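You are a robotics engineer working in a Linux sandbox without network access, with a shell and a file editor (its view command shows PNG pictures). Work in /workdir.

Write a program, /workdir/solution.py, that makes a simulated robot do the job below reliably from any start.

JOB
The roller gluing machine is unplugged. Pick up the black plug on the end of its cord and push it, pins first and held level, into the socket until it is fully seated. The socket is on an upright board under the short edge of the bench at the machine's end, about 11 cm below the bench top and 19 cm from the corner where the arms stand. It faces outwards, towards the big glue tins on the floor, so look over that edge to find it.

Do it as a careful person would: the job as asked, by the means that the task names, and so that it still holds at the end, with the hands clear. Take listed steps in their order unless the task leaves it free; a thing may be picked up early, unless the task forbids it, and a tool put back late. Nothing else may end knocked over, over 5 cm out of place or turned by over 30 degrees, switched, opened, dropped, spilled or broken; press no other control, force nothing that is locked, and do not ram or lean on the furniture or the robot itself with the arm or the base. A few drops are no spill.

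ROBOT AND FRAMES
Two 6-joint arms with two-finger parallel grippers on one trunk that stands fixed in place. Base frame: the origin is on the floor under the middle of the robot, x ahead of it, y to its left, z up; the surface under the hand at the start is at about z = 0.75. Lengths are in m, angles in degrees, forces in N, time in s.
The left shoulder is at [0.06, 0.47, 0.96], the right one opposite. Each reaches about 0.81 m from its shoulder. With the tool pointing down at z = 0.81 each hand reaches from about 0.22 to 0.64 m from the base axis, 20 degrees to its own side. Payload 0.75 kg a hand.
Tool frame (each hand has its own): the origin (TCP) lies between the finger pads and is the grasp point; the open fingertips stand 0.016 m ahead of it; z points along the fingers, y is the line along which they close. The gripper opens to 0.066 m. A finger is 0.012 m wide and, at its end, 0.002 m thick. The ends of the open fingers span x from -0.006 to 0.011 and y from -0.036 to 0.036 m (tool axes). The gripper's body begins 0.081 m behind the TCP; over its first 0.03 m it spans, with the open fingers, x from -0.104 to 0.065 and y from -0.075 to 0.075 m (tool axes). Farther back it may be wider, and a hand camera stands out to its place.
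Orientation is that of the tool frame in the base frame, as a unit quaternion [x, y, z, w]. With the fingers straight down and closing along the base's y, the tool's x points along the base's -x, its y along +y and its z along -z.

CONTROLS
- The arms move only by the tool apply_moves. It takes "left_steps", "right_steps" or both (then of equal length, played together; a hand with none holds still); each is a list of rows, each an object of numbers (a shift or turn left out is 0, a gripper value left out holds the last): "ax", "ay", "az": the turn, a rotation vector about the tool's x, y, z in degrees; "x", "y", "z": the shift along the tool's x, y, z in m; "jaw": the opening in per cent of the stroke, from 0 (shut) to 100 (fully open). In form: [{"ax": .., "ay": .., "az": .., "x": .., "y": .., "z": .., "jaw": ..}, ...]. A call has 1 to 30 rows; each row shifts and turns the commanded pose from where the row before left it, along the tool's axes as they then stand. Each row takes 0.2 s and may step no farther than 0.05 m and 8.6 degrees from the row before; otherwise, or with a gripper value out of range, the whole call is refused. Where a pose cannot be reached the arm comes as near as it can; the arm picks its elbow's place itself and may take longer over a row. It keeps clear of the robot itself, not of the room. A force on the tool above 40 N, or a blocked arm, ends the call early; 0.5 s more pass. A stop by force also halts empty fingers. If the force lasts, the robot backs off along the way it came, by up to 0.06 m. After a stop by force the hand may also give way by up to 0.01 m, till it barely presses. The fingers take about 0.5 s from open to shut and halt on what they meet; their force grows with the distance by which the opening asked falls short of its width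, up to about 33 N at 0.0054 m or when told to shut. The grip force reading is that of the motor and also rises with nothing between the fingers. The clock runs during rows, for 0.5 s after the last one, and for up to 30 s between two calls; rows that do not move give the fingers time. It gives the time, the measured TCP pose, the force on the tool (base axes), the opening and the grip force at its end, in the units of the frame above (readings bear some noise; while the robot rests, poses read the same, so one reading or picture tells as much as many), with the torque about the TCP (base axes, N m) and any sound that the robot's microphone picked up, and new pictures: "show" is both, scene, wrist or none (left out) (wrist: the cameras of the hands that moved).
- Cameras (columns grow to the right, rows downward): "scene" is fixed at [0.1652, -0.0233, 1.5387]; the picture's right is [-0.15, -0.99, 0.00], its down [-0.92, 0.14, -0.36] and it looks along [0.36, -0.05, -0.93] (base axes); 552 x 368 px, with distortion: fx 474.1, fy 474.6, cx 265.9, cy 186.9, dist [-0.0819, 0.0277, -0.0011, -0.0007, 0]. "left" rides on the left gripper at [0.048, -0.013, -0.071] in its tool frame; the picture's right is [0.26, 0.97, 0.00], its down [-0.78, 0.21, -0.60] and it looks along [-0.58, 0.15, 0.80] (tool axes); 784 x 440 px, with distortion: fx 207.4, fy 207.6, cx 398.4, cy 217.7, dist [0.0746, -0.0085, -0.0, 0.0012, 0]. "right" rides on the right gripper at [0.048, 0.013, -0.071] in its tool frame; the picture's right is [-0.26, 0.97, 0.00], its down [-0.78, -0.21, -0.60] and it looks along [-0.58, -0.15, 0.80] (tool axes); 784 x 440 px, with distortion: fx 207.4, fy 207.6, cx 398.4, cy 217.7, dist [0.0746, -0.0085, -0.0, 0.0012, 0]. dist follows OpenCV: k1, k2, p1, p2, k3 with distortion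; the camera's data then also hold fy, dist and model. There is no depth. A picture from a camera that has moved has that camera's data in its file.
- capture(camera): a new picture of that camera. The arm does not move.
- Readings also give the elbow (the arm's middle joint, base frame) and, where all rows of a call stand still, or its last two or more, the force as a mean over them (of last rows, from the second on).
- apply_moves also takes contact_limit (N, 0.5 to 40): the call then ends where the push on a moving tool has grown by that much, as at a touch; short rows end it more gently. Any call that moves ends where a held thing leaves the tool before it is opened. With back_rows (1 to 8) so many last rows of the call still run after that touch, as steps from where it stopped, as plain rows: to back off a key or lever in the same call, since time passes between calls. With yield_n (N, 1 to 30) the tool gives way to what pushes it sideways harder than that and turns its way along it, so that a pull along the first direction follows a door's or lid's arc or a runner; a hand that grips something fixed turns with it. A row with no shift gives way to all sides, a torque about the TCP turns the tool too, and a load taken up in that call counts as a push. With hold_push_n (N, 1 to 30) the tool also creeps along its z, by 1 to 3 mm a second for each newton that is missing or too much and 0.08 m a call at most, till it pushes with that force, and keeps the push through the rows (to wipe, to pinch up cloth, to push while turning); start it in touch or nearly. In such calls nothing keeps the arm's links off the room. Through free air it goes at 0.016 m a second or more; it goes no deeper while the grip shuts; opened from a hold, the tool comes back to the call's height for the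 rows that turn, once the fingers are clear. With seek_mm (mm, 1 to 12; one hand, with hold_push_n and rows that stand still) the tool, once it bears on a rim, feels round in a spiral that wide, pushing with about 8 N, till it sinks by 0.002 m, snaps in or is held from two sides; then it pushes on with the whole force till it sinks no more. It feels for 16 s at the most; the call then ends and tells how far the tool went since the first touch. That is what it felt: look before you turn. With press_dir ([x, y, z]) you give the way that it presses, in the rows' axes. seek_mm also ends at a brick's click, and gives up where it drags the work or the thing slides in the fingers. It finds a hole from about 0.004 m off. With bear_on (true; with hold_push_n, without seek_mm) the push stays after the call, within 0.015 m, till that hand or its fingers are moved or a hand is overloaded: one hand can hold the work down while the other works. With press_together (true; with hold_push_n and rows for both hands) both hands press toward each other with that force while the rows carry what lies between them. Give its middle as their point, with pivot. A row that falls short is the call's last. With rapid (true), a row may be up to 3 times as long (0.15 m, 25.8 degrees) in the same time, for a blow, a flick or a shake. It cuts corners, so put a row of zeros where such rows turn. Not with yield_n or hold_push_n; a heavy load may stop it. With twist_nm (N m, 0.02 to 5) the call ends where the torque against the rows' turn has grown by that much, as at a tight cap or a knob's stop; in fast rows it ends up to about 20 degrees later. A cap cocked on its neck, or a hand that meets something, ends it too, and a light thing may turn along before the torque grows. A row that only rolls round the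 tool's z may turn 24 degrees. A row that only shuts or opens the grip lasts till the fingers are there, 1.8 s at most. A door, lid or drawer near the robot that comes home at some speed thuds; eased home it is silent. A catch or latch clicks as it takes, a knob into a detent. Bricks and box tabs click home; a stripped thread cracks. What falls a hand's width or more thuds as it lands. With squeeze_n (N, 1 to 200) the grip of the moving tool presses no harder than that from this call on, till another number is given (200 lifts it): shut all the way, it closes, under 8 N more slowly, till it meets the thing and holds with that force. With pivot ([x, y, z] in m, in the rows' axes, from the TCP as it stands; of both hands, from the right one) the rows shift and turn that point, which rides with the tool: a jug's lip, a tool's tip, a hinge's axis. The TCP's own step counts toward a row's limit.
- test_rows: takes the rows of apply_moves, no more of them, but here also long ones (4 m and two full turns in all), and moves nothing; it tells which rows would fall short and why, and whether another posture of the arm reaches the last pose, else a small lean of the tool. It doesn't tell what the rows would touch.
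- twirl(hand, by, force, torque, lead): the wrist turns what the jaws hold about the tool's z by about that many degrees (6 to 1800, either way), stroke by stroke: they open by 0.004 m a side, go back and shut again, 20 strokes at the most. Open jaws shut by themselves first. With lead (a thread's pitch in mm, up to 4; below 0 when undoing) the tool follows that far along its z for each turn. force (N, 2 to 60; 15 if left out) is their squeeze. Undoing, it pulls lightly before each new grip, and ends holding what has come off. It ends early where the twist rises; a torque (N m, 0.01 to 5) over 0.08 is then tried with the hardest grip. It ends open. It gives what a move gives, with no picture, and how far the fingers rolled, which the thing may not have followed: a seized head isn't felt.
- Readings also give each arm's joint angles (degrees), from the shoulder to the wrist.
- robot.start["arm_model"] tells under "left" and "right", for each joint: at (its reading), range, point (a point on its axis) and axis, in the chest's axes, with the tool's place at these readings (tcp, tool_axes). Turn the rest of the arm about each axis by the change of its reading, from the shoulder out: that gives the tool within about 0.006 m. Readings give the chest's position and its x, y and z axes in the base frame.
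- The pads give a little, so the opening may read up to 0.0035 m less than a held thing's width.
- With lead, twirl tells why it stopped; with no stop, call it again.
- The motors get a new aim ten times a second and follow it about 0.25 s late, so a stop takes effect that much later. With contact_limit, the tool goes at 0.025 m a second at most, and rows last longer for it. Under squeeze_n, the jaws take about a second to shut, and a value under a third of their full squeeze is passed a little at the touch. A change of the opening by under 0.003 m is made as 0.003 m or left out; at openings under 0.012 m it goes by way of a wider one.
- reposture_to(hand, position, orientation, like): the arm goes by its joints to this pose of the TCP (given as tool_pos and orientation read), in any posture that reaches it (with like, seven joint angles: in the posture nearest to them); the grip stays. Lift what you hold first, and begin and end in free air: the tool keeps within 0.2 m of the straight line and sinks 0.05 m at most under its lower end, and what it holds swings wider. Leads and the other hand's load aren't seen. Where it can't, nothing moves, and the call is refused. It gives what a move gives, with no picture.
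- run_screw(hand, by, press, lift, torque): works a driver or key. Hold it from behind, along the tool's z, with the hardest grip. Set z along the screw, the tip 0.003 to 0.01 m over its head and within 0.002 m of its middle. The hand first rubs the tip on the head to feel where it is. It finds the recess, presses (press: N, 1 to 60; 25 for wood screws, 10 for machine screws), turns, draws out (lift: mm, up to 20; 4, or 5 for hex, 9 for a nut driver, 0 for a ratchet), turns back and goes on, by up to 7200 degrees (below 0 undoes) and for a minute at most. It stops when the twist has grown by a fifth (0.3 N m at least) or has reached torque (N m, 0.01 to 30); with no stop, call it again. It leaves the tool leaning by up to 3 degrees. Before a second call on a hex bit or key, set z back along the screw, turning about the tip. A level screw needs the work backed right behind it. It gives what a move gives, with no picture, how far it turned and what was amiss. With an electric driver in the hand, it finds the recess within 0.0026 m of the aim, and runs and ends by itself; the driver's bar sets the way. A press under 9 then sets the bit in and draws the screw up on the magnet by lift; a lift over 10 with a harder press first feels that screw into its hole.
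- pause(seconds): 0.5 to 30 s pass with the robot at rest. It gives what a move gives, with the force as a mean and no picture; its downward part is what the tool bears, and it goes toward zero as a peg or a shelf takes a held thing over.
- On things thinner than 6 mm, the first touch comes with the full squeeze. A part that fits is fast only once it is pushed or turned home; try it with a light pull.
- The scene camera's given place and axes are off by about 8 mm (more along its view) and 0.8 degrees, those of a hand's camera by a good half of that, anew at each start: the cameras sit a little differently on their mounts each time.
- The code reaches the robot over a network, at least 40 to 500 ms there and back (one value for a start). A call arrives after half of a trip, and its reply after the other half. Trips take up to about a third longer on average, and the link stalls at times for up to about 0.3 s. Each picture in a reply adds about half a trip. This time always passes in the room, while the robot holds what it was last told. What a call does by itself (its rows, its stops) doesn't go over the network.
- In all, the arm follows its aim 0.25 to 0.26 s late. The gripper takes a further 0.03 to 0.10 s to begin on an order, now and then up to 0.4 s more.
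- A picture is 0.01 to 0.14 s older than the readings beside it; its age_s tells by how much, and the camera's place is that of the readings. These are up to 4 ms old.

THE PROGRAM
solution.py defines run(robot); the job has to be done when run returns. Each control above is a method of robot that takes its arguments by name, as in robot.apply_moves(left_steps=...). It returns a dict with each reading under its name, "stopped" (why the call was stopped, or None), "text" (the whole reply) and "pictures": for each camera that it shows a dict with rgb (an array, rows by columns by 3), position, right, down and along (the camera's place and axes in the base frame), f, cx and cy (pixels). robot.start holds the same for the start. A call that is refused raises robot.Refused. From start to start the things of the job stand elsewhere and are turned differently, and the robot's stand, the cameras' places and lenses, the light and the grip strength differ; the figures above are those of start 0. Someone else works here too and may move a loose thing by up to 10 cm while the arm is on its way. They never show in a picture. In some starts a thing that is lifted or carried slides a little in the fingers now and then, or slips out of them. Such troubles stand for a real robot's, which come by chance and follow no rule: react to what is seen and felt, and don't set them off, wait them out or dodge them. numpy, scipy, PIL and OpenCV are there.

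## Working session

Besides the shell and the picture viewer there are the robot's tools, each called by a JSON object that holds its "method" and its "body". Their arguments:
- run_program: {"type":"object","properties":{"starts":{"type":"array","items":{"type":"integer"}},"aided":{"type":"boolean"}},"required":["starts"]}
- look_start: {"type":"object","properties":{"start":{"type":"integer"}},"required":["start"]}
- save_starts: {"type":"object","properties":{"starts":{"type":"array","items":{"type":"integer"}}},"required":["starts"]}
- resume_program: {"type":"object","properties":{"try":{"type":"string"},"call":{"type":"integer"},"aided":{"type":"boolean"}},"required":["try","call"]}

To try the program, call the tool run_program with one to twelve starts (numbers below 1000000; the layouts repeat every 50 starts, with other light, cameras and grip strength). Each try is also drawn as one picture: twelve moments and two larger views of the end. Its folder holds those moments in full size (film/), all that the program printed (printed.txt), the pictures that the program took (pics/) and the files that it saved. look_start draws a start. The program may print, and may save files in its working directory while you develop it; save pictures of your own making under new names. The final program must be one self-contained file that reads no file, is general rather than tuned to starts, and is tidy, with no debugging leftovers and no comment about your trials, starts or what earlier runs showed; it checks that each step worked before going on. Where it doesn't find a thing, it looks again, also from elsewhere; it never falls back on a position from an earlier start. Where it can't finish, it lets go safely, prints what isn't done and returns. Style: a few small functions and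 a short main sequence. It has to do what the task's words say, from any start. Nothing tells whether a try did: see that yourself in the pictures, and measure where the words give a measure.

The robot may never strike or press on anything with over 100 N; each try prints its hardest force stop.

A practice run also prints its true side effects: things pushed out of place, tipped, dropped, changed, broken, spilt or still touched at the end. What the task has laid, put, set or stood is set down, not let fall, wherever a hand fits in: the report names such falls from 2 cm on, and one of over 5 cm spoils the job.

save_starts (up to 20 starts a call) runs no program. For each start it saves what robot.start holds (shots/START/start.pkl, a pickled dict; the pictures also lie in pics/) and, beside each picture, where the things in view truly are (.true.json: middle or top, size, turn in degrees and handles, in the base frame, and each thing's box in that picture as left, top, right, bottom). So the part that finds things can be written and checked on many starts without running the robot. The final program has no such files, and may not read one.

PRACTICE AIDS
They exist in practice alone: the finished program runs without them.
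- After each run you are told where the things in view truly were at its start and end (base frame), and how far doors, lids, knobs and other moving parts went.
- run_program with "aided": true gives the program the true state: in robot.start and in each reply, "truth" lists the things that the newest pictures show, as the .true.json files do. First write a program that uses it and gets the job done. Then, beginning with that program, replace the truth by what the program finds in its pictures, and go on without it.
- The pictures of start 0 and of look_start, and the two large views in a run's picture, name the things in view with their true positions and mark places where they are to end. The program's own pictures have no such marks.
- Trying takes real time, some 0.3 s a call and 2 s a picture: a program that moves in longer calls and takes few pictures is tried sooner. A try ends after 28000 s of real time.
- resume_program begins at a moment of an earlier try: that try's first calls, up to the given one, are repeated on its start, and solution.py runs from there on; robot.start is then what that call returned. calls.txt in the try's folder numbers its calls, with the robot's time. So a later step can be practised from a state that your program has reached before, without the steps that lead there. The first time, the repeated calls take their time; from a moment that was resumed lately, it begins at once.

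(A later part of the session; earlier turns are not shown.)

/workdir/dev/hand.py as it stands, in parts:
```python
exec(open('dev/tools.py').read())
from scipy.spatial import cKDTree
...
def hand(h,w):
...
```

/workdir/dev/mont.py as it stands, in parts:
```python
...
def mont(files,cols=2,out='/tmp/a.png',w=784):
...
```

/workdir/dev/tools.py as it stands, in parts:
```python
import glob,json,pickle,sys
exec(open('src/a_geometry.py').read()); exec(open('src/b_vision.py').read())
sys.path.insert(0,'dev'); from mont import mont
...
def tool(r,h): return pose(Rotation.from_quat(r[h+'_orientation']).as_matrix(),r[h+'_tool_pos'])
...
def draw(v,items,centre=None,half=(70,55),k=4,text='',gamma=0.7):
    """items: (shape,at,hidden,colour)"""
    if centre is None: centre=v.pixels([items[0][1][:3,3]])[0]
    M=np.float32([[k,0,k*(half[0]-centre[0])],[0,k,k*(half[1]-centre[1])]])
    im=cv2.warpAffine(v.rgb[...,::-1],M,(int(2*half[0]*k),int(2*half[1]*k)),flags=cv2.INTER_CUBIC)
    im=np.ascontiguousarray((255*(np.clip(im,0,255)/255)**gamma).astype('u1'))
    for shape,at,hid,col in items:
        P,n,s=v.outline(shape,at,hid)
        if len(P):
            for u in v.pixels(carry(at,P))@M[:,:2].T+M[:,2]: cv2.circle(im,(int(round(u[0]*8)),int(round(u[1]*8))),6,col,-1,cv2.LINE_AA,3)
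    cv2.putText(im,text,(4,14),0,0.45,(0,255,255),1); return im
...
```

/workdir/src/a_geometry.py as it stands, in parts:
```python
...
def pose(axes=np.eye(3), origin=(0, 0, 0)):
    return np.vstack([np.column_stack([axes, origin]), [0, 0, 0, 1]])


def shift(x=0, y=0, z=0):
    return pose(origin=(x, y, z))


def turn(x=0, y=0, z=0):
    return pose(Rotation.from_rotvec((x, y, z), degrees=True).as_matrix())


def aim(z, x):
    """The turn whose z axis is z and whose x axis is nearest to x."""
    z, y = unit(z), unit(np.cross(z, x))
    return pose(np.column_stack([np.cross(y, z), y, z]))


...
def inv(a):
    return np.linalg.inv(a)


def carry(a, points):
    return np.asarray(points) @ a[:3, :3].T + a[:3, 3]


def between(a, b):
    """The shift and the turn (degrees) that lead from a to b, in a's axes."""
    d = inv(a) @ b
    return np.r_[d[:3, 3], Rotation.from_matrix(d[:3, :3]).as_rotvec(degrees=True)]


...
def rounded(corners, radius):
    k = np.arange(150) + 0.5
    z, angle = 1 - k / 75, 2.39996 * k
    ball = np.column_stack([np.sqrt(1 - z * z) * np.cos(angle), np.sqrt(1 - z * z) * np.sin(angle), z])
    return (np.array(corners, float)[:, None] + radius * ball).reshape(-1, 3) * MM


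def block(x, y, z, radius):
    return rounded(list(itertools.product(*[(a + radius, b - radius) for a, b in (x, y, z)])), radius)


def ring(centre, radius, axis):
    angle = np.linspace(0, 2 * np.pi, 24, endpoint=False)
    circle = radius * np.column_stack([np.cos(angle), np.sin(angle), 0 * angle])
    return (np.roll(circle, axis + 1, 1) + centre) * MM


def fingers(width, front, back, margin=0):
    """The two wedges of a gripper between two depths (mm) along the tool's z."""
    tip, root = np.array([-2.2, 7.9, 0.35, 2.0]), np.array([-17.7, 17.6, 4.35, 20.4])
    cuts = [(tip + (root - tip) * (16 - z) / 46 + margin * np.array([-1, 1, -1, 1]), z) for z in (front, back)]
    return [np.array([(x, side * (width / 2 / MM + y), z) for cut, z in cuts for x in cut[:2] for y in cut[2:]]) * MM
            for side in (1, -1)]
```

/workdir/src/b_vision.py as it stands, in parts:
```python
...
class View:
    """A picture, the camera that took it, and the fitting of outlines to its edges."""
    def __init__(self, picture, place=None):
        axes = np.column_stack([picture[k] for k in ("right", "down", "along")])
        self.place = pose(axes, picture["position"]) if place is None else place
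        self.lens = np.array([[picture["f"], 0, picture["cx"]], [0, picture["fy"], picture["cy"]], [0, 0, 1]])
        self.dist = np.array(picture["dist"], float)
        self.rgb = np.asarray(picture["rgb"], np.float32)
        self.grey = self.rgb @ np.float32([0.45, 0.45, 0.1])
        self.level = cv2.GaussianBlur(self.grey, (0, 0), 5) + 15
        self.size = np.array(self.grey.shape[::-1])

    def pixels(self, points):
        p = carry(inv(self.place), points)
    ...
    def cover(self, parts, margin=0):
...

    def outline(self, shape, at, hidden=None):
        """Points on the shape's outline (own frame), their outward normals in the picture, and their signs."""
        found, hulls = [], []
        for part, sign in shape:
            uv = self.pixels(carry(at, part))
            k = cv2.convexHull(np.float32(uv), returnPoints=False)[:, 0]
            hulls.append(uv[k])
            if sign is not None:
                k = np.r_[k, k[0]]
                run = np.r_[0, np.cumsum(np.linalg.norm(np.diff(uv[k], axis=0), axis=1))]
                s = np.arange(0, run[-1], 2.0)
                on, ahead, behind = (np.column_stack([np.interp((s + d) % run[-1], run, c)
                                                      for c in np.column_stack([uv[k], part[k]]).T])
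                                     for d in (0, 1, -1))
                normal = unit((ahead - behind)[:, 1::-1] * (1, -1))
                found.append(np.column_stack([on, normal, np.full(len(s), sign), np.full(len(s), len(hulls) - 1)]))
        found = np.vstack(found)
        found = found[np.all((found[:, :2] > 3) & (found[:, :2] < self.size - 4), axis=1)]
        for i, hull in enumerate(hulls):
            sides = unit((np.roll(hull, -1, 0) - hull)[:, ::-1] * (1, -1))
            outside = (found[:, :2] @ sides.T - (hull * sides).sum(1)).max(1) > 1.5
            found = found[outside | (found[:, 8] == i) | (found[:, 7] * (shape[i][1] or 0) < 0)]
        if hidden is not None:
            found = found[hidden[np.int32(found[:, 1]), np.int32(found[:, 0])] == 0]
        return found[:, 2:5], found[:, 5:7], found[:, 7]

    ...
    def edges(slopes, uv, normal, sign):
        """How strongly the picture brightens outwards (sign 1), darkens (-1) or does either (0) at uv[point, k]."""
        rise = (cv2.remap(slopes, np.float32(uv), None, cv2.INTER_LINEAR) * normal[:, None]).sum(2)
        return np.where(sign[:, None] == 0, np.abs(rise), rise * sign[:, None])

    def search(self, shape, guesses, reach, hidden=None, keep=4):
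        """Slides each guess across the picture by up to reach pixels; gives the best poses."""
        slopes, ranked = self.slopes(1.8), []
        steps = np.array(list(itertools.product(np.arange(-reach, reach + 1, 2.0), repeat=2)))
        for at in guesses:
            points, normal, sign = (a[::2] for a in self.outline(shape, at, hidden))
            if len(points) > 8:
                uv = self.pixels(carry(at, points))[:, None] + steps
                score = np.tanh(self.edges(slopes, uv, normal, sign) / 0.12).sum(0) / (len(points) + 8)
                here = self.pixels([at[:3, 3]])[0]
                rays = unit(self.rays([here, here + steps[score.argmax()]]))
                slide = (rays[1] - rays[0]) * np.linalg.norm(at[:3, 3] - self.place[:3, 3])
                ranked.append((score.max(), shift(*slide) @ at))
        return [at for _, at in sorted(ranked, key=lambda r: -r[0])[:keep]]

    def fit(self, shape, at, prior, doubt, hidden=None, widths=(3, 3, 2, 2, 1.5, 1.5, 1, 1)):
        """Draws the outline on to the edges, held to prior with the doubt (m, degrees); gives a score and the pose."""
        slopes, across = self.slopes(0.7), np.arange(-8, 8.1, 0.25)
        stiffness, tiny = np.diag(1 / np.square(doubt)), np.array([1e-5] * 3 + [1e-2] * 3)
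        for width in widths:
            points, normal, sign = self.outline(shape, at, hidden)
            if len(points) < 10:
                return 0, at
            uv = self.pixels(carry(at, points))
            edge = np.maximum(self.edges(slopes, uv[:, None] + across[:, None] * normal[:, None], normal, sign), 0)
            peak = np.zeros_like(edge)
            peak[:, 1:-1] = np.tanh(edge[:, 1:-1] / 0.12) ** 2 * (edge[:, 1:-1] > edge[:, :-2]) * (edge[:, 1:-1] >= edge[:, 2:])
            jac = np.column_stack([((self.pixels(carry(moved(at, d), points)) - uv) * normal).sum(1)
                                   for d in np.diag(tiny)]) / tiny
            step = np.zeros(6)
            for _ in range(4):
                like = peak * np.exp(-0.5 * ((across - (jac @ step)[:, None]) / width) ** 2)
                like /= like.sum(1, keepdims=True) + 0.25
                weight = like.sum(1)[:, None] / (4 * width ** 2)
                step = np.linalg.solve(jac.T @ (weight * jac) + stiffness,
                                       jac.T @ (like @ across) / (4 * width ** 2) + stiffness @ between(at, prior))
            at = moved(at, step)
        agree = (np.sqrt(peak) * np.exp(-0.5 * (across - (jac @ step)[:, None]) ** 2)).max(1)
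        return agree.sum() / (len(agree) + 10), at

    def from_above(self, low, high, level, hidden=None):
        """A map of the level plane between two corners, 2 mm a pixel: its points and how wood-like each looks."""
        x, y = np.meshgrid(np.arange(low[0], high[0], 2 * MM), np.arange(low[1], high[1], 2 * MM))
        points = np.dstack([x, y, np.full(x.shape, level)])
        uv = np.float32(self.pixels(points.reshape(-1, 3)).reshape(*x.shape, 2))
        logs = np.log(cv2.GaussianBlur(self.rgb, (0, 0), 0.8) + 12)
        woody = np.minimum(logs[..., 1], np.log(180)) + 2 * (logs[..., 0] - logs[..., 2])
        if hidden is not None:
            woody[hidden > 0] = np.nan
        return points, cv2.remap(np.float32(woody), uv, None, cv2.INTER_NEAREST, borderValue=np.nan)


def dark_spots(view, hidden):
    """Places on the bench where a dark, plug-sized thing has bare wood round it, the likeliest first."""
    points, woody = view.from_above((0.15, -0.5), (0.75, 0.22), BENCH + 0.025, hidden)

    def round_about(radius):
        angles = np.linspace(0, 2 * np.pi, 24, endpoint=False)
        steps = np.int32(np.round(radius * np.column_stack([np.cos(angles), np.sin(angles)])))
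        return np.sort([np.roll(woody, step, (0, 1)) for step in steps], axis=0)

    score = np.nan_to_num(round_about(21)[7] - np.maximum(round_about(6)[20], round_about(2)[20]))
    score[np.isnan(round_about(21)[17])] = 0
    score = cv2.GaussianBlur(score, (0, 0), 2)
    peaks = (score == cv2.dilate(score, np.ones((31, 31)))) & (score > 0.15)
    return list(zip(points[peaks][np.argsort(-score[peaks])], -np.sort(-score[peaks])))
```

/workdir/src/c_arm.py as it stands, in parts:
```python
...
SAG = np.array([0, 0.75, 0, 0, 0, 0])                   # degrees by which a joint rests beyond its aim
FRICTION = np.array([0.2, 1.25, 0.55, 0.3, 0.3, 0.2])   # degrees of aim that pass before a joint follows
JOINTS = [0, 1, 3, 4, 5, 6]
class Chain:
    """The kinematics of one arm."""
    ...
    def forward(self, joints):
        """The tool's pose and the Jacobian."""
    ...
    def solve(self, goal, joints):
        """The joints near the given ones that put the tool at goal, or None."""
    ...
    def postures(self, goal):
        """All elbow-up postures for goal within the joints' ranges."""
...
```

View /tmp/a.png

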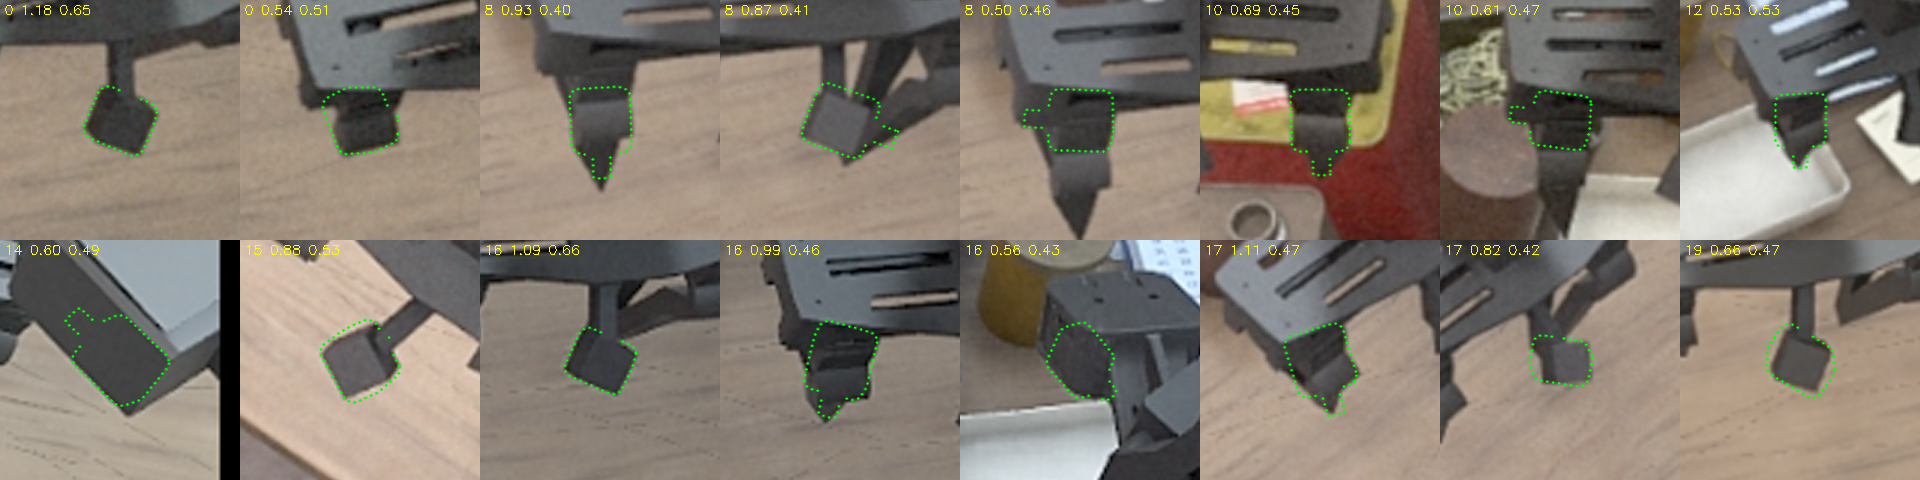

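```bash
cd /workdir; cat >> src/a_geometry.py <<'E'


# A shape lists its parts with a weight for their outlines: above 0 for a dark part, below 0 for a bright one.
# The plug's origin is the middle of its body, its pins point along -z and its cord along -y.
# The socket's origin is the middle of its face, and its z points out of the face.
BODY = block((-18, 18), (-20, 20), (-12, 12), 6)
BOOT = np.vstack([ring((0, y, 0), 5.5, 1) for y in (-18, -35.5)])
PINS = [rounded([(x, 0, -12), (x, 0, -28.7)], 2.3) for x in (-9.5, 9.5)]
PLUG = [(BODY, 1), (BOOT, 1)]
SOCKET = [(block((-42, 42), (-42, 42), (-9.5, 0), 3), -0.5)] + [(ring((x, 0, 0.4), 2.65, 2), 3) for x in (-9.5, 9.5)]
HAND = block((-110, 75), (-85, 85), (-230, 20), 5)
BENCH = 0.75
E
python - <<'E'
s=open('src/b_vision.py').read()
s=s.replace("return np.where(sign[:, None] == 0, np.abs(rise), rise * sign[:, None])","return rise * np.sign(sign)[:, None]")
s=s.replace("score = np.tanh(self.edges(slopes, uv, normal, sign) / 0.12).sum(0) / (len(points) + 8)","score = np.abs(sign) @ np.tanh(self.edges(slopes, uv, normal, sign) / 0.15) / (np.abs(sign).sum() + 8)")
s=s.replace("like /= like.sum(1, keepdims=True) + 0.25","like *= np.abs(sign)[:, None] / (like.sum(1, keepdims=True) + 0.25)")
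s=s.replace("return agree.sum() / (len(agree) + 10), at","return np.abs(sign) @ agree / (np.abs(sign).sum() + 10), at")
s=s.replace('''    def from_above(''','''    def find(self, shape, guess, spread, doubt, turns=(np.eye(4),), hidden=None):
        """The best fit within spread (m) of the guess, tried with each of the turns: its score and its pose."""
        sight = guess[:3, 3] - self.place[:3, 3]
        far = np.linalg.norm(sight)
        depths = 0.03 * np.arange(-int(spread / far / 0.03), int(spread / far / 0.03) + 1)
        guesses = [shift(*sight * depth) @ guess @ other for depth in depths for other in turns]
        starts = self.search(shape, guesses, 2 * np.ceil(0.6 * spread / far * self.lens[0, 0]), hidden, keep=6)
        fits = [self.fit(shape, at, at, [spread] * 3 + list(doubt), hidden) for at in starts]
        return max(fits, key=lambda fit: fit[0], default=(0, guess))

    def from_above(''')
s=s.replace("return list(zip(points[peaks][np.argsort(-score[peaks])], -np.sort(-score[peaks])))","return points[peaks][np.argsort(-score[peaks])]")
open('src/b_vision.py','w').write(s)
E
cat >> src/c_arm.py <<'E'


class Trouble(Exception):
    """A step did not work."""


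class Arm(Chain):
    """One arm: moves planned in its joints, with their friction allowed for, and its hand's camera."""

    def __init__(self, robot, side):
        super().__init__(robot.start, side)
        self.robot, self.side = robot, side
        self.lead = np.array([FRICTION, -FRICTION]) - SAG
        self.mount, self.mount_score = None, 0
        self.note(robot.start)
        self.sent = self.joints

    def note(self, reply):
        self.reply = reply
        self.tool = pose(Rotation.from_quat(reply[self.side + "_orientation"]).as_matrix(), reply[self.side + "_tool_pos"])
        self.width = reply[self.side + "_width"]
        angles = np.array(reply[self.side + "_joint angles"], float)[JOINTS]
        joints = self.solve(self.tool, angles)
        self.joints = angles if joints is None else joints

    def drive(self, aims, jaw=None, rest=0, stride=0.04, **options):
        """Leads the joints' aims straight to new ones; tells whether the move ran to its end."""
        aims = np.clip(aims, self.low + 0.05, self.high - 0.05)
        for count in itertools.count(1):
            path = [self.forward(joints)[0] for joints in np.linspace(self.sent, aims, count + 1)]
            steps = np.array([between(a, b) for a, b in zip(path, path[1:])])
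            if np.all(np.linalg.norm(steps.reshape(-1, 2, 3), axis=2) < (stride, 7.5)):
                break
        rows = [dict(zip(("x", "y", "z", "ax", "ay", "az"), map(float, step))) for step in steps] + [{}] * rest
        if jaw is not None:
            rows[0]["jaw"] = jaw
        for part in np.array_split(rows, (len(rows) + 29) // 30):
            self.note(self.robot.apply_moves(**{self.side + "_steps": list(part)}, **options))
            if self.reply["stopped"] or "out of reach" in self.reply["text"]:
                self.sent = self.joints
                return False
        self.sent = aims
        return True

    def joints_for(self, goal):
        joints = self.solve(goal, self.joints)
        if joints is None:
            raise Trouble(f"the {self.side} arm cannot reach where it has to go")
        return joints

    def reach(self, joints, **options):
        """One move to these joints, aiming past them by what each joint is known to lag."""
        before, miss = self.joints, joints - self.joints
        done = self.drive(np.where(np.abs(miss) < 0.08, self.sent, joints + np.where(miss > 0, *self.lead)), **options)
        lag = np.clip(self.sent - self.joints, -2.5 * FRICTION - SAG, 2.5 * FRICTION - SAG)
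        for lead, way in zip(self.lead, (1, -1)) if done else ():
            stuck = np.where(way * miss > 0.08, way * np.maximum(way * lead, way * lag), lead)
            lead[:] = np.where(way * (self.joints - before) > 0.1, (lead + lag) / 2, stuck)
        return done

    def go(self, goal, within=1.0, **options):
        """Moves the tool to goal and, given a tolerance (m), corrects it till it rests that near."""
        joints = self.joints_for(goal)
        for _ in range(5):
            if not self.reach(joints, **options):
                return False
            if np.linalg.norm(between(self.tool, goal)[:3]) < within:
                break
        return True

    def grip(self, jaw):
        self.drive(self.sent, jaw=jaw, rest=2)

    def look(self):
        """A picture from the hand. Open fingertips in it show how the camera really sits on the hand."""
        self.note(self.robot.capture(camera=self.side))
        view = View(self.reply["pictures"][self.side])
        if self.width > 0.06 and self.mount_score < 0.88:
            tips = [(part, 1) for part in fingers(self.width, 16, -20)]
            tips += [(part, None) for part in fingers(self.width, -19, -20)]
            score, seen = view.find(tips, self.tool, 0.016, (0.3, 0.3, 0.3))
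            if score > self.mount_score:
                self.mount, self.mount_score = inv(seen) @ view.place, score
        if self.mount is not None:
            view.place = self.tool @ self.mount
        view.hidden = view.cover([carry(self.tool, part) for part in fingers(self.width, 16, -60)], 3)
        return view
E
python - <<'E'
import re
s=open('src/b_vision.py').read()
s=s.replace("        self.size = np.array(self.grey.shape[::-1])\n","        self.size = np.array(self.grey.shape[::-1])\n        self.hidden = np.zeros(self.grey.shape, np.uint8)\n")
s=s.replace(", hidden=None","").replace("(shape, at, hidden)","(shape, at)").replace(", hidden, keep",", keep").replace("list(doubt), hidden)","list(doubt))")
s=s.replace("""        if hidden is not None:
            found = found[hidden[""","""        found = found[self.hidden[""").replace("""        if hidden is not None:
            woody[hidden > 0]""","""        woody[self.hidden > 0]""").replace("def dark_spots(view, hidden)","def dark_spots(view)").replace("BENCH + 0.025, hidden)","BENCH + 0.025)")
open('src/b_vision.py','w').write(s)
s=open('dev/tools.py').read()
s=s.replace("for shape,at,hid,col in items","for shape,at,col in items").replace("v.outline(shape,at,hid)","v.outline(shape,at)")
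open('dev/tools.py','w').write(s)
E
grep -n hidden src/b_vision.py
cat > src/d_job.py <<'E'


# ---------------------------------------------------------------- the job

FACING = turn(x=-90)                                   # the socket faces +y; a plug turned like this has its cord up
HAND_OVER = turn(z=195)                                # the plug upright, its cord towards the left hand
RIGHT_REST = shift(0.33, -0.45, 1.0) @ turn(y=180)


def body_grip(lean, side, flip):
    """The right tool in the plug's frame: across the body from behind, leaning away from the cord."""
    return shift(0, 0.004, -0.006) @ turn(x=-lean) @ turn(y=side) @ aim((0, 0, -1), (0, flip, 0)) @ shift(-0.003, 0, -0.016)


def boot_grip(rise=50, swing=30):
    """The left tool in the plug's frame: across the cord's boot, slanting towards the body."""
    along = (turn(y=-swing) @ turn(x=rise))[:3, :3] @ (0, 0, -1)
    return shift(0, -0.0235, 0) @ aim(along, (0, 1, 0)) @ shift(-0.008, 0, -0.016)


def left_posture(left, goal):
    return left.solve(goal, np.array([44, 50, 74, -105, -44, -70.0]))


def find_socket(left):
    for x, y, z in ((0.44, 0.19, 0.74), (0.40, 0.14, 0.71), (0.50, 0.14, 0.71)):
        left.reach(left_posture(left, shift(x, y, z) @ HAND_OVER @ boot_grip()))
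        view = left.look()
        guesses = [shift(x, y, BENCH - 0.11) @ FACING for x in np.arange(0.33, 0.64, 0.025) for y in np.arange(-0.12, 0.12, 0.015)]
        fits = [view.find(SOCKET, at, 0.015, (5, 5, 5)) for at in view.search(SOCKET, guesses, 16, keep=3)]
        score, socket = max(fits, key=lambda fit: fit[0])
        if score > 0.55:
            return socket
    raise Trouble("the socket was not found")


def find_plug(robot, arms):
    view = View(robot.capture(camera="scene")["pictures"]["scene"])
    view.hidden = view.cover([carry(arm.tool, HAND) for arm in arms])
    turns = [turn(z=yaw) @ turn(x=tilt) for yaw in range(0, 360, 20) for tilt in (0, 35)]
    fits = [view.find(PLUG, shift(*spot), 0.008, (15, 3, 10), turns) for spot in dark_spots(view)[:4]]
    score, plug = max(fits, key=lambda fit: fit[0], default=(0, None))
    if score < 0.5:
        raise Trouble("the plug was not found")
    return plug


def heading(at):
    return np.degrees(np.arctan2(at[1, 0], at[0, 0]))


def strain(arm, joints):
    """How hard a posture is on the arm: 0 when it is well within its reach."""
    return max(0, 14 - joints[2]) + 3 * max(0, joints[1] - 67) + max(0, 15 - joints[4]) + max(0, abs(joints[5]) - 165)


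def choose_grip(right, plug, meeting):
    """The body grip that suits both the plug's place and the hand-over, and unwinds the cord between them."""
    unwind = heading(meeting) % 360 - ((heading(plug) + 30) % 360 - 30)
    choices = []
    for lean, side, flip in itertools.product((-10, 0, 10, 20, 30, 45), (0, -8, 8, -16, 16), (1, -1)):
        grip = body_grip(lean, side, flip)
        for take, give in itertools.product(right.postures(plug @ grip), right.postures(meeting @ body_grip(lean, 0, flip))):
            spin = (give - take) @ (1, 0, 0, 0, 0, -1)
            slant = np.degrees(np.arccos(-(plug @ grip)[2, 2]))
            cost = 3 * (strain(right, take) + strain(right, give)) + abs(side) + max(0, 20 - lean) + 0.2 * abs(lean - 25) \
                + max(0, slant - 30) + 30 * (abs(spin - unwind) > 180) + 2 * (flip > 0)
            choices.append((cost, grip, take, give))
    if not choices:
        raise Trouble("the plug is out of reach")
    return min(choices, key=lambda choice: choice[0])[1:]


def pick_up(right, plug, meeting):
    grip, take, give = choose_grip(right, plug, meeting)
    right.reach(right.solve(plug @ grip @ shift(z=-0.07), take), jaw=100)
    turns = [turn(z=yaw) @ turn(x=tilt) for yaw in (-12, 0, 12) for tilt in (-15, 0, 15)]
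    score, plug = right.look().find(PLUG, plug, 0.035, (15, 4, 10), turns)
    if score < 0.55:
        raise Trouble("the plug is not where it was seen")
    grip, take, give = choose_grip(right, plug, meeting)
    right.reach(right.solve(plug @ grip @ shift(z=-0.035), take))
    score, plug = right.look().find(PLUG, plug, 0.012, (8, 4, 6))
    if score < 0.55:
        raise Trouble("the plug is not where it was seen")
    right.go(plug @ grip, within=0.002, stride=0.015)
    right.look().find(PLUG, plug, 0.006, (8, 4, 6))
    right.grip(0)
    if not 0.03 < right.width < 0.04:
        raise Trouble("the plug was not gripped")
    if not (right.go(shift(z=0.03) @ right.tool, stride=0.015) and right.reach(give, stride=0.02)):
        raise Trouble("the plug was not carried")
    return right.tool @ inv(grip), grip


def hand_over(right, left, plug, grip):
    shape = PLUG + [(carry(grip, part), None) for part in fingers(0.036, 16, -60, 1.5)]
    left.reach(left_posture(left, plug @ boot_grip() @ shift(z=-0.07)))
    turns = [turn(z=yaw) @ turn(x=tilt) for yaw in (-7, 0, 7) for tilt in (-14, 0, 14)]
    score, plug = left.look().find(shape, plug, 0.035, (12, 6, 6), turns)
    if score < 0.5:
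        raise Trouble("the left hand does not see the plug")
    left.go(plug @ boot_grip() @ shift(z=-0.025), within=0.003, jaw=45)
    score, plug = left.look().find(shape, plug, 0.008, (6, 6, 6))
    left.go(plug @ boot_grip(), within=0.001, stride=0.01)
    score, plug = left.look().find(shape, plug, 0.004, (4, 4, 4))
    left.grip(0)
    score, plug = left.look().find(shape, plug, 0.004, (4, 4, 4))
    right.grip(100)
    right.go(right.tool @ shift(z=-0.06))
    right.reach(right.postures(RIGHT_REST)[0])
    score, plug = left.look().find(PLUG, plug, 0.006, (8, 8, 8), [turn(y=a) for a in (-12, 0, 12)])
    return inv(left.tool) @ plug


def bring_to_socket(left, held, socket):
    above = shift(0, 0.07, 0.16) @ socket @ inv(held)
    left.reach(left.solve(above, np.array([41, 40, 84, -160, -30, 140.0])), stride=0.02)
    held = inv(left.tool) @ left.look().find(PLUG, left.tool @ held, 0.006, (8, 8, 8))[1]
    for gap, rise, spread in ((0.09, 0.03, 0.03), (0.06, 0, 0.012), (0.04, 0, 0.006), (0.035, 0, 0.004)):
        left.go(socket @ shift(0, -rise, gap) @ inv(held), within=0.0015, stride=0.02)
        view = left.look()
        score, plug = view.find(PLUG, left.tool @ held, 0.004, (4, 4, 4))
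        held = inv(left.tool) @ plug
        view.hidden |= view.cover([carry(plug, part) for part in [BODY, BOOT] + PINS], 3)
        score, socket = view.find(SOCKET, socket, spread, (4, 4, 4))
    return held, socket


def run(robot):
    left, right = Arm(robot, "left"), Arm(robot, "right")
    right.reach(right.postures(RIGHT_REST)[0])
    socket = find_socket(left)
    meeting = shift(socket[0, 3] - 0.06, socket[1, 3] - 0.10, BENCH + 0.07) @ HAND_OVER
    plug, grip = pick_up(right, find_plug(robot, (left, right)), meeting)
    held = hand_over(right, left, plug, grip)
    bring_to_socket(left, held, socket)
E
cat > src/z_debug.py <<'E'


# ======== DEBUG (not part of the final program)
import pickle, sys, time, traceback
np.set_printoptions(precision=1, suppress=True, linewidth=220)
LOG = []; STATE = dict(calls=0, truth={}, n=0, t=0)
def _ypr(T): return np.round(Rotation.from_matrix(T[:3,:3]).as_euler('ZXY',degrees=True),1)
def _tr():
    t = STATE['truth'].get('roller gluing machine plug')
    return '' if t is None else f"T{np.round(np.array(t['centre'])*1000)} y{t['yaw']} t{t['tilt']}"
class _Spy:
    def __init__(s, robot):
        s._r = robot; s.start = robot.start; s.Refused = robot.Refused; s._see(robot.start)
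    def _see(s, r):
        STATE['t'] = r.get('time_s')
        for t in r.get('truth') or []: STATE['truth'][t['name']] = t
    def __getattr__(s, name):
        def f(**k):
            r = getattr(s._r, name)(**k); STATE['calls'] += 1; s._see(r); STATE['reply'] = r
            if r['stopped'] or 'out of reach' in r['text'] or r.get('heard'):
                print('  !!', STATE['calls'], _who(), r['stopped'], r.get('heard'), [l[:150] for l in r['text'].split('\n') if 'reach' in l])
            return r
        return f
def _who():
    return '>'.join(f.name for f in traceback.extract_stack() if f.filename == traceback.extract_stack()[-1].filename and f.name not in ('run','_run','f','_who','_find','_drive','_look','<listcomp>','<genexpr>'))
_find0, _drive0, _look0, _run = View.find, Arm.drive, Arm.look, run
def _find(self, shape, guess, *a, **k):
    t0 = time.process_time(); score, at = _find0(self, shape, guess, *a, **k)
    name = 'socket' if shape[0][0] is SOCKET[0][0] else 'plug' if shape[0][0] is BODY else 'tips'
    d = between(guess, at) * ([1000] * 3 + [1] * 3)
    print(f"c{STATE['calls']} t{STATE['t']:.0f} #{len(LOG)} {_who()} {name} {score:.2f} at {at[:3,3]*1000} {_ypr(at)} d {d} ({time.process_time()-t0:.1f}s)", _tr() if name == 'plug' else '')
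    LOG.append(dict(name=name, who=_who(), picture=self._pic, place=self.place.copy(), hidden=np.packbits(self.hidden > 0), shape=shape, guess=guess, args=(a, k), at=at, score=score, call=STATE['calls'], truth=dict(STATE['truth']), reply={k: v for k, v in STATE['reply'].items() if k != 'pictures'}))
    return score, at
_init0 = View.__init__
def _init(self, picture, *a): _init0(self, picture, *a); self._pic = picture
def _drive(self, aims, **k):
    ok = _drive0(self, aims, **k); r = self.reply
    print(f"  c{STATE['calls']} {_who()} {self.side} p{self.tool[:3,3]*1000} q{self.joints} lag{self.sent-self.joints} w{self.width*1000:.1f} F{np.array(r.get(self.side+'_mean force') or r[self.side+'_force'])}", k or '')
    return ok
View.find, Arm.drive, View.__init__ = _find, _drive, _init
def run(robot):
    try: _run(_Spy(robot))
    except Exception: print(traceback.format_exc())
    pickle.dump(LOG, open('log.pkl', 'wb'))
E
cat > build.sh <<'E'
#!/bin/sh
cd /workdir; cat src/a_geometry.py src/b_vision.py src/c_arm.py src/d_job.py > solution.py
[ "$1" = final ] || cat $1 src/z_debug.py >> solution.py
python -c "import ast;ast.parse(open('solution.py').read())"
E
chmod +x build.sh; ./build.sh
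cat > dev/show.py <<'E'
exec(open('dev/tools.py').read())
def load(run):
    run=glob.glob(f'runs/{run}*')[0]; return pickle.load(open(run+'/log.pkl','rb'))
def view(e):
    v=View(e['picture'],e['place']); v.hidden=np.unpackbits(e['hidden'])[:v.grey.size].reshape(v.grey.shape); return v
def tile(e,label,W=390,r=None):
    v=view(e); far=np.linalg.norm(e['at'][:3,3]-v.place[:3,3]); r=r or {'plug':0.05,'socket':0.075,'tips':0.06}[e['name']]
    h=r/far*v.lens[0,0]; items=[(e['shape'],e['at'],(0,255,0))]
    if e['name']=='plug': items.append(([(p,1) for p in PINS]+[(BODY,None)],e['at'],(0,0,255)))
    return draw(v,items,half=(h,h*0.8),k=W/2/h,text=f"{label} {e['who'].split('>')[0]} {e['score']:.2f}")
if __name__=='__main__':
    I=[]
    for a in sys.argv[2:]:
        run,_,sel=a.partition(':'); L=load(run)
        idx=[i for i,e in enumerate(L) if (not sel and e['name']!='tips') or any(s and (s==str(i) or s==str(i-len(L)) or (not s.lstrip('-').isdigit() and s in e['who'] and e['name']!='tips')) for s in sel.split(','))]
        I+=[tile(L[i],f'{run[-3:]}#{i}',1950//int(sys.argv[1])) for i in idx]
    mont(I,int(sys.argv[1]),w=1950//int(sys.argv[1]))
E
python - <<'E'
exec(open('solution.py').read().split('# ======== DEBUG')[0])
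import pickle; np.set_printoptions(precision=2,suppress=True)
d=pickle.load(open('shots/0/start.pkl','rb')); L=Chain(d,'left'); R=Chain(d,'right')
print(boot_grip()[:3,2], R.postures(RIGHT_REST), left_posture(L,shift(0.44,0.19,0.74)@HAND_OVER@boot_grip()))
S=shift(0.48,0.009,0.64)@FACING; held=inv(boot_grip())
q0=left_posture(L,shift(0.42,-0.09,0.82)@HAND_OVER@boot_grip())
q1=L.solve(shift(0,0.07,0.16)@S@inv(held),np.array([41,40,84,-160,-30,140.]))
q2=L.solve(S@shift(0,-0.03,0.09)@inv(held),q1); q3=L.solve(S@shift(0,0,0.035)@inv(held),q2); print(q0,q1,q2,q3)
for q in list(np.linspace(q0,q1,7))+list(np.linspace(q1,q2,4)):
    P=L.forward(q)[0]@held; print(P[:3,3],'cord',-P[:3,1],'pins',-P[:3,2])
E
```

```text
17:        self.hidden = np.zeros(self.grey.shape, np.uint8)
66:        found = found[self.hidden[np.int32(found[:, 1]), np.int32(found[:, 0])] == 0]
136:        woody[self.hidden > 0] = np.nan
[ 0.32  0.77 -0.56] [array([  4.21, -15.42, 117.95,   0.  ,  77.51,   4.19])] [  10.86   47.23  104.88 -104.86  -59.16 -110.11]
[  43.58   50.38   74.29 -105.01  -44.24  -70.14] [  38.01   32.92   95.23 -134.31  -19.66  118.77] [ 35.94  49.24  96.06 -80.14 -15.42  60.82] [ 41.36  57.75  83.98 -89.15 -11.86  74.58]
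[ 0.42 -0.09  0.82] cord [-0.26  0.97 -0.  ] pins [ 0.  0. -1.]
[ 0.44 -0.06  0.81] cord [-0.53  0.81  0.25] pins [-0.36  0.05 -0.93]
[ 0.46 -0.03  0.8 ] cord [-0.66  0.56  0.5 ] pins [-0.65 -0.08 -0.76]
[0.47 0.   0.79] cord [-0.64  0.27  0.72] pins [-0.76 -0.35 -0.54]
[0.48 0.03 0.79] cord [-0.48  0.05  0.88] pins [-0.67 -0.66 -0.33]
[0.48 0.06 0.79] cord [-0.24 -0.05  0.97] pins [-0.4  -0.91 -0.15]
[0.48 0.08 0.8 ] cord [ 0. -0.  1.] pins [-0. -1.  0.]
[0.48 0.08 0.8 ] cord [ 0. -0.  1.] pins [-0. -1.  0.]
[0.48 0.08 0.76] cord [0.01 0.02 1.  ] pins [-0.02 -1.    0.02]
[0.48 0.08 0.72] cord [0.01 0.02 1.  ] pins [-0.02 -1.    0.02]
[0.48 0.1  0.67] cord [-0. -0.  1.] pins [ 0. -1. -0.]
```

```bash
cd /workdir; sed -i 's/np.array(\[44, 50, 74, -105, -44, -70.0\])/np.array([44, 50, 74, 75, 44, 110.0])/; s/np.array(\[41, 40, 84, -160, -30, 140.0\])/np.array([38, 33, 95, 46, 20, -61.0])/' src/d_job.py; ./build.sh
python - <<'E'
exec(open('solution.py').read().split('# ======== DEBUG')[0])
import pickle; np.set_printoptions(precision=2,suppress=True)
d=pickle.load(open('shots/0/start.pkl','rb')); L=Chain(d,'left'); R=Chain(d,'right')
S=shift(0.48,0.009,0.64)@FACING; held=inv(boot_grip())
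q0=left_posture(L,shift(0.42,-0.09,0.82)@HAND_OVER@boot_grip())
q1=L.solve(shift(0,0.07,0.16)@S@inv(held),np.array([38, 33, 95, 46, 20, -61.0]))
q2=L.solve(S@shift(0,-0.03,0.09)@inv(held),q1); q3=L.solve(S@shift(0,0,0.035)@inv(held),q2); print(q0,q1,q2,q3)
for q in list(np.linspace(q0,q1,7))+list(np.linspace(q1,q2,4)):
    T=L.forward(q)[0];P=T@held; print(P[:3,3],'cord',-P[:3,1],'pins',-P[:3,2],'tool',T[:3,2])
E
```

```text
[ 43.58  50.39  74.26  74.98  44.24 109.88] [ 38.01  32.92  95.22  45.67  19.67 -61.21] [  35.94   49.24   96.04   99.83   15.43 -119.14] [  41.36   57.76   83.97   90.81   11.86 -105.38]
[ 0.42 -0.09  0.82] cord [-0.26  0.97 -0.  ] pins [ 0.  0. -1.] tool [-0.11 -0.82 -0.56]
[ 0.42 -0.07  0.82] cord [ 0.02  1.   -0.03] pins [ 0.46 -0.03 -0.89] tool [-0.04 -0.78 -0.62]
[ 0.42 -0.05  0.81] cord [0.3  0.95 0.11] pins [ 0.78 -0.18 -0.6 ] tool [ 0.03 -0.74 -0.67]
[ 0.43 -0.02  0.81] cord [0.49 0.79 0.38] pins [ 0.87 -0.42 -0.25] tool [ 0.1  -0.69 -0.71]
[0.44 0.01 0.8 ] cord [0.5  0.54 0.68] pins [ 0.72 -0.69  0.02] tool [ 0.17 -0.65 -0.74]
[0.46 0.05 0.8 ] cord [0.32 0.25 0.91] pins [ 0.39 -0.91  0.12] tool [ 0.25 -0.6  -0.76]
[0.48 0.08 0.8 ] cord [ 0. -0.  1.] pins [-0. -1.  0.] tool [ 0.32 -0.56 -0.77]
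[0.48 0.08 0.8 ] cord [ 0. -0.  1.] pins [-0. -1.  0.] tool [ 0.32 -0.56 -0.77]
[0.48 0.08 0.76] cord [0.01 0.02 1.  ] pins [-0.02 -1.    0.02] tool [ 0.3  -0.58 -0.76]
[0.48 0.08 0.72] cord [0.01 0.02 1.  ] pins [-0.02 -1.    0.02] tool [ 0.3  -0.58 -0.75]
[0.48 0.1  0.67] cord [-0. -0.  1.] pins [ 0. -1. -0.] tool [ 0.32 -0.56 -0.77]
```

{"method": "run_program", "body": {"starts": [5,9,0], "aided": true}}

```text
start 5: the program ran to its end; ended at 7 s after 3 calls; force stops 0; side effects: none; picture: runs/018_start5/film.png
truly, at the start (base frame, m): roller gluing machine plug middle [0.492, -0.132, 0.771], turned 168.0 degrees; socket middle [0.48, -0.002, 0.64], turned -180.0 degrees; wooden mallet middle [0.744, -0.316, 0.804], turned 151.0 degrees; white work tray middle [0.615, -0.385, 0.765], turned 90.0 degrees; tangle of rubber bands middle [0.687, -0.204, 0.769], turned 105.0 degrees; tangle of rubber bands middle [0.709, -0.285, 0.769], turned 105.0 degrees; tangle of rubber bands middle [0.665, -0.12, 0.769], turned 105.0 degrees; rubber band tin middle [0.716, -0.195, 0.769], turned 105.0 degrees; tangle of rubber bands middle [0.745, -0.187, 0.769], turned 105.0 degrees; glue pot lid middle [0.77, -0.409, 0.834], turned 90.0 degrees; tangle of rubber bands middle [0.767, -0.269, 0.769], turned 105.0 degrees; tangle of rubber bands middle [0.723, -0.105, 0.769], turned 105.0 degrees; batch card middle [0.602, -0.57, 0.759], turned 99.0 degrees; glued block of batch cards middle [0.598, -0.575, 0.755], turned 92.0 degrees; yellow glue pot middle [0.77, -0.409, 0.793], turned 90.0 degrees; yellow pull ring middle [0.721, -0.459, 0.752], turned 98.0 degrees
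truly, at the end (base frame, m): roller gluing machine plug middle [0.492, -0.132, 0.771], turned 168.0 degrees; socket middle [0.48, -0.002, 0.64], turned -180.0 degrees; roller gluing machine cord middle [0.653, 0.006, 0.628]; white work tray middle [0.615, -0.385, 0.765], turned 90.0 degrees; batch card middle [0.602, -0.57, 0.759], turned 99.0 degrees; glued block of batch cards middle [0.598, -0.575, 0.755], turned 92.0 degrees; red tin cap middle [0.344, 0.377, 0.359], turned 93.0 degrees; wooden mallet middle [0.744, -0.316, 0.804], turned 151.0 degrees; rubber stamp middle [0.595, -0.7, 0.79], turned 90.0 degrees; tangle of rubber bands middle [0.665, -0.12, 0.769], turned 105.0 degrees
  c1 reach right p[ 328.5 -449.3 1004.9] q[  4.2 -16.7 118.2   0.3  77.3   4.3] lag[-0.2 -0.7  0.3 -0.6 -0.1 -0.4] w65.9 F[12.5  1.5  5.1] 
  c2 find_socket>reach left p[430.8 226.3 746.9] q[ 11.2  47.3 104.5  75.3  60.1  70.1] lag[-0.5  0.5  0.9  0.2 -1.3  0. ] w65.9 F[ 3.2 -1.4  3.7] 
Traceback (most recent call last):
  File "solution.py", line 562, in run
    try: _run(_Spy(robot))
         ~~~~^^^^^^^^^^^^^
  File "solution.py", line 516, in run
    socket = find_socket(left)
  File "solution.py", line 411, in find_socket
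    view = left.look()
  File "solution.py", line 372, in look
    self.note(self.robot.capture(camera=self.side))
    ~~~~~~~~~^^^^^^^^^^^^^^^^^^^^^^^^^^^^^^^^^^^^^^
  File "solution.py", line 316, in note
    self.tool = pose(Rotation.from_quat(reply[self.side + "_orientation"]).as_matrix(), reply[self.side + "_tool_pos"])
                                        ~~~~~^^^^^^^^^^^^^^^^^^^^^^^^^^^^
KeyError: 'left_orientation'

start 9: the program ran to its end; ended at 7 s after 3 calls; force stops 0; side effects: none; picture: runs/018_start9/film.png
truly, at the start (base frame, m): roller gluing machine plug middle [0.523, -0.135, 0.771], turned -85.0 degrees; socket middle [0.53, -0.052, 0.64], turned -180.0 degrees; wooden mallet middle [0.795, -0.366, 0.804], turned 151.0 degrees
truly, at the end (base frame, m): roller gluing machine plug middle [0.523, -0.135, 0.771], turned -85.0 degrees; socket middle [0.53, -0.052, 0.64], turned -180.0 degrees; roller gluing machine cord middle [0.634, -0.053, 0.658]; red tin cap middle [0.393, 0.327, 0.359], turned 93.0 degrees; white work tray middle [0.665, -0.435, 0.765], turned 90.0 degrees; wooden mallet middle [0.795, -0.366, 0.804], turned 151.0 degrees; batch card middle [0.652, -0.62, 0.759], turned 99.0 degrees; glued block of batch cards middle [0.648, -0.625, 0.755], turned 92.0 degrees
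  c1 reach right p[ 329.2 -449.5 1006.7] q[  4.1 -16.5 117.7   0.4  77.8   3.8] lag[-0.  -0.9  0.8 -0.4 -0.6  0.2] w66.0 F[10.8  1.8  3.1] 
  c2 find_socket>reach left p[429.2 226.  746.8] q[ 11.3  46.9 105.3  76.   59.4  69.7] lag[-0.7  0.9  0.1 -0.5 -0.6  0.5] w66.0 F[2.4 0.1 4.5] 
Traceback (most recent call last):
  File "solution.py", line 562, in run
    try: _run(_Spy(robot))
         ~~~~^^^^^^^^^^^^^
  File "solution.py", line 516, in run
    socket = find_socket(left)
  File "solution.py", line 411, in find_socket
    view = left.look()
  File "solution.py", line 372, in look
    self.note(self.robot.capture(camera=self.side))
    ~~~~~~~~~^^^^^^^^^^^^^^^^^^^^^^^^^^^^^^^^^^^^^^
  File "solution.py", line 316, in note
    self.tool = pose(Rotation.from_quat(reply[self.side + "_orientation"]).as_matrix(), reply[self.side + "_tool_pos"])
                                        ~~~~~^^^^^^^^^^^^^^^^^^^^^^^^^^^^
KeyError: 'left_orientation'

start 0: the program ran to its end; ended at 7 s after 3 calls; force stops 0; side effects: none; picture: runs/018_start0/film.png
truly, at the start (base frame, m): roller gluing machine plug middle [0.467, -0.085, 0.77], turned -4.0 degrees; socket middle [0.53, -0.002, 0.64], turned -180.0 degrees; wooden mallet middle [0.795, -0.316, 0.804], turned 151.0 degrees
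truly, at the end (base frame, m): roller gluing machine plug middle [0.467, -0.085, 0.77], turned -4.0 degrees; socket middle [0.53, -0.002, 0.64], turned -180.0 degrees; roller gluing machine cord middle [0.669, -0.008, 0.678]; white work tray middle [0.665, -0.385, 0.765], turned 90.0 degrees; batch card middle [0.652, -0.57, 0.759], turned 99.0 degrees; red tin cap middle [0.393, 0.377, 0.359], turned 93.0 degrees; glued block of batch cards middle [0.648, -0.575, 0.755], turned 92.0 degrees; tangle of rubber bands middle [0.715, -0.12, 0.769], turned 105.0 degrees
  c1 reach right p[ 329.5 -448.1 1003. ] q[  4.1 -16.3 118.2   0.7  77.1   4. ] lag[-0.1 -1.1  0.3 -0.7  0.1 -0. ] w66.1 F[11.9  1.5  3.4] 
  c2 find_socket>reach left p[431.  226.8 745.9] q[ 11.1  47.2 104.9  75.9  59.6  69.6] lag[-0.5  0.6  0.5 -0.4 -0.7  0.5] w66.1 F[ 3.8 -0.4  4.1] 
Traceback (most recent call last):
  File "solution.py", line 562, in run
    try: _run(_Spy(robot))
         ~~~~^^^^^^^^^^^^^
  File "solution.py", line 516, in run
    socket = find_socket(left)
  File "solution.py", line 411, in find_socket
    view = left.look()
  File "solution.py", line 372, in look
    self.note(self.robot.capture(camera=self.side))
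    ~~~~~~~~~^^^^^^^^^^^^^^^^^^^^^^^^^^^^^^^^^^^^^^
  File "solution.py", line 316, in note
    self.tool = pose(Rotation.from_quat(reply[self.side + "_orientation"]).as_matrix(), reply[self.side + "_tool_pos"])
                                        ~~~~~^^^^^^^^^^^^^^^^^^^^^^^^^^^^
KeyError: 'left_orientation'
```

```bash
cd /workdir; sed -i 's/        self.note(self.robot.capture(camera=self.side))/        self.drive(self.sent, show="wrist")/' src/c_arm.py
python - <<'E'
s=open('src/z_debug.py').read()
s=s.replace("LOG = []; STATE","_F = open('debug.txt', 'w')\ndef _p(*a): print(*a, file=_F, flush=True)\nLOG = []; STATE")
s=s.replace("print('  !!'","_p('  !!'").replace('print(f"c{','_p(f"c{').replace('    print(f"  c{','    if k.get("show") is None: _p(f"  c{').replace("print(traceback.format_exc())","_p(traceback.format_exc()); print(traceback.format_exc()[-300:])")
open('src/z_debug.py','w').write(s)
E
./build.sh
```

```text
(no output)
```

{"method": "run_program", "body": {"starts": [5,9], "aided": true}}

```text
start 5: the program ran to its end; ended at 9 s after 4 calls; force stops 0; side effects: none; picture: runs/019_start5/film.png
truly, at the start (base frame, m): roller gluing machine plug middle [0.492, -0.132, 0.771], turned 168.0 degrees; socket middle [0.48, -0.002, 0.64], turned -180.0 degrees; wooden mallet middle [0.744, -0.316, 0.804], turned 151.0 degrees; white work tray middle [0.615, -0.385, 0.765], turned 90.0 degrees; tangle of rubber bands middle [0.687, -0.204, 0.769], turned 105.0 degrees; tangle of rubber bands middle [0.709, -0.285, 0.769], turned 105.0 degrees; tangle of rubber bands middle [0.665, -0.12, 0.769], turned 105.0 degrees; rubber band tin middle [0.716, -0.195, 0.769], turned 105.0 degrees; tangle of rubber bands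 middle [0.745, -0.187, 0.769], turned 105.0 degrees; glue pot lid middle [0.77, -0.409, 0.834], turned 90.0 degrees; tangle of rubber bands middle [0.767, -0.269, 0.769], turned 105.0 degrees; tangle of rubber bands middle [0.723, -0.105, 0.769], turned 105.0 degrees; batch card middle [0.602, -0.57, 0.759], turned 99.0 degrees; glued block of batch cards middle [0.598, -0.575, 0.755], turned 92.0 degrees; yellow glue pot middle [0.77, -0.409, 0.793], turned 90.0 degrees; yellow pull ring middle [0.721, -0.459, 0.752], turned 98.0 degrees
truly, at the end (base frame, m): roller gluing machine plug middle [0.492, -0.132, 0.771], turned 168.0 degrees; socket middle [0.48, -0.002, 0.64], turned -180.0 degrees; roller gluing machine cord middle [0.653, 0.006, 0.628]; white work tray middle [0.615, -0.385, 0.765], turned 90.0 degrees; batch card middle [0.602, -0.57, 0.759], turned 99.0 degrees; glued block of batch cards middle [0.598, -0.575, 0.755], turned 92.0 degrees; red tin cap middle [0.344, 0.377, 0.359], turned 93.0 degrees; wooden mallet middle [0.744, -0.316, 0.804], turned 151.0 degrees; rubber stamp middle [0.595, -0.7, 0.79], turned 90.0 degrees; tangle of rubber bands middle [0.665, -0.12, 0.769], turned 105.0 degrees
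    _p(f"c{STATE['calls']} t{STATE['t']:.0f} #{len(LOG)} {_who()} {name} {score:.2f} at {at[:3,3]*1000} {_ypr(at)} d {d} ({time.process_time()-t0:.1f}s)", _tr() if name == 'plug' else '')
                            ^^^^^^^^^^^^^^^^
TypeError: unsupported format string passed to NoneType.__format__

start 9: the program ran to its end; ended at 8 s after 4 calls; force stops 0; side effects: none; picture: runs/019_start9/film.png
truly, at the start (base frame, m): roller gluing machine plug middle [0.523, -0.135, 0.771], turned -85.0 degrees; socket middle [0.53, -0.052, 0.64], turned -180.0 degrees; wooden mallet middle [0.795, -0.366, 0.804], turned 151.0 degrees
truly, at the end (base frame, m): roller gluing machine plug middle [0.523, -0.135, 0.771], turned -85.0 degrees; socket middle [0.53, -0.052, 0.64], turned -180.0 degrees; roller gluing machine cord middle [0.634, -0.053, 0.658]; red tin cap middle [0.393, 0.327, 0.359], turned 93.0 degrees; white work tray middle [0.665, -0.435, 0.765], turned 90.0 degrees; wooden mallet middle [0.795, -0.366, 0.804], turned 151.0 degrees; batch card middle [0.652, -0.62, 0.759], turned 99.0 degrees; glued block of batch cards middle [0.648, -0.625, 0.755], turned 92.0 degrees
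    _p(f"c{STATE['calls']} t{STATE['t']:.0f} #{len(LOG)} {_who()} {name} {score:.2f} at {at[:3,3]*1000} {_ypr(at)} d {d} ({time.process_time()-t0:.1f}s)", _tr() if name == 'plug' else '')
                            ^^^^^^^^^^^^^^^^
TypeError: unsupported format string passed to NoneType.__format__
```

```bash
cd /workdir; sed -i "s/STATE\['t'\] = r.get('time_s')/STATE['t'] = r.get('time_s') or STATE['t']/" src/z_debug.py; ./build.sh; cat runs/019_start5/debug.txt | head -8
```

```text
  c1 reach right p[ 329.  -450.2 1004.8] q[  4.  -16.5 118.    0.3  77.5   3.7] lag[ 0.  -0.9  0.5 -0.6 -0.3  0.3] w65.9 F[12.6  1.4  5.1] 
  c2 find_socket>reach left p[430.4 227.2 746. ] q[ 11.1  47.2 105.   75.8  59.8  69.9] lag[-0.4  0.5  0.5 -0.3 -0.9  0.2] w65.9 F[ 3.7 -1.6  2.9] 
c3 t8 #0 find_socket>look tips 0.48 at [436.6 233.9 751.6] [ 104.7   30.5 -129.5] d [ 4.  -3.7 -9.4 -0.1 -0.2  0.3] (0.3s) 
c3 t8 #1 find_socket socket 0.75 at [491.2  -7.4 649.9] [ 91.6 -86.9  89.1] d [-3.4 -1.5 -1.1 -0.  -2.5  3.1] (0.1s) 
c3 t8 #2 find_socket socket 0.66 at [489.3 -29.2 634.3] [ 90.  -86.8  87.5] d [ 1.7 -3.6 10.3  0.1 -2.5  3.2] (0.1s) 
c3 t8 #3 find_socket socket 0.75 at [490.9  -9.8 648.3] [ 90.3 -86.8  87.9] d [-2.5 -5.   8.4  0.1 -2.4  3.2] (0.1s) 
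Traceback (most recent call last):
  File "solution.py", line 564, in run
```

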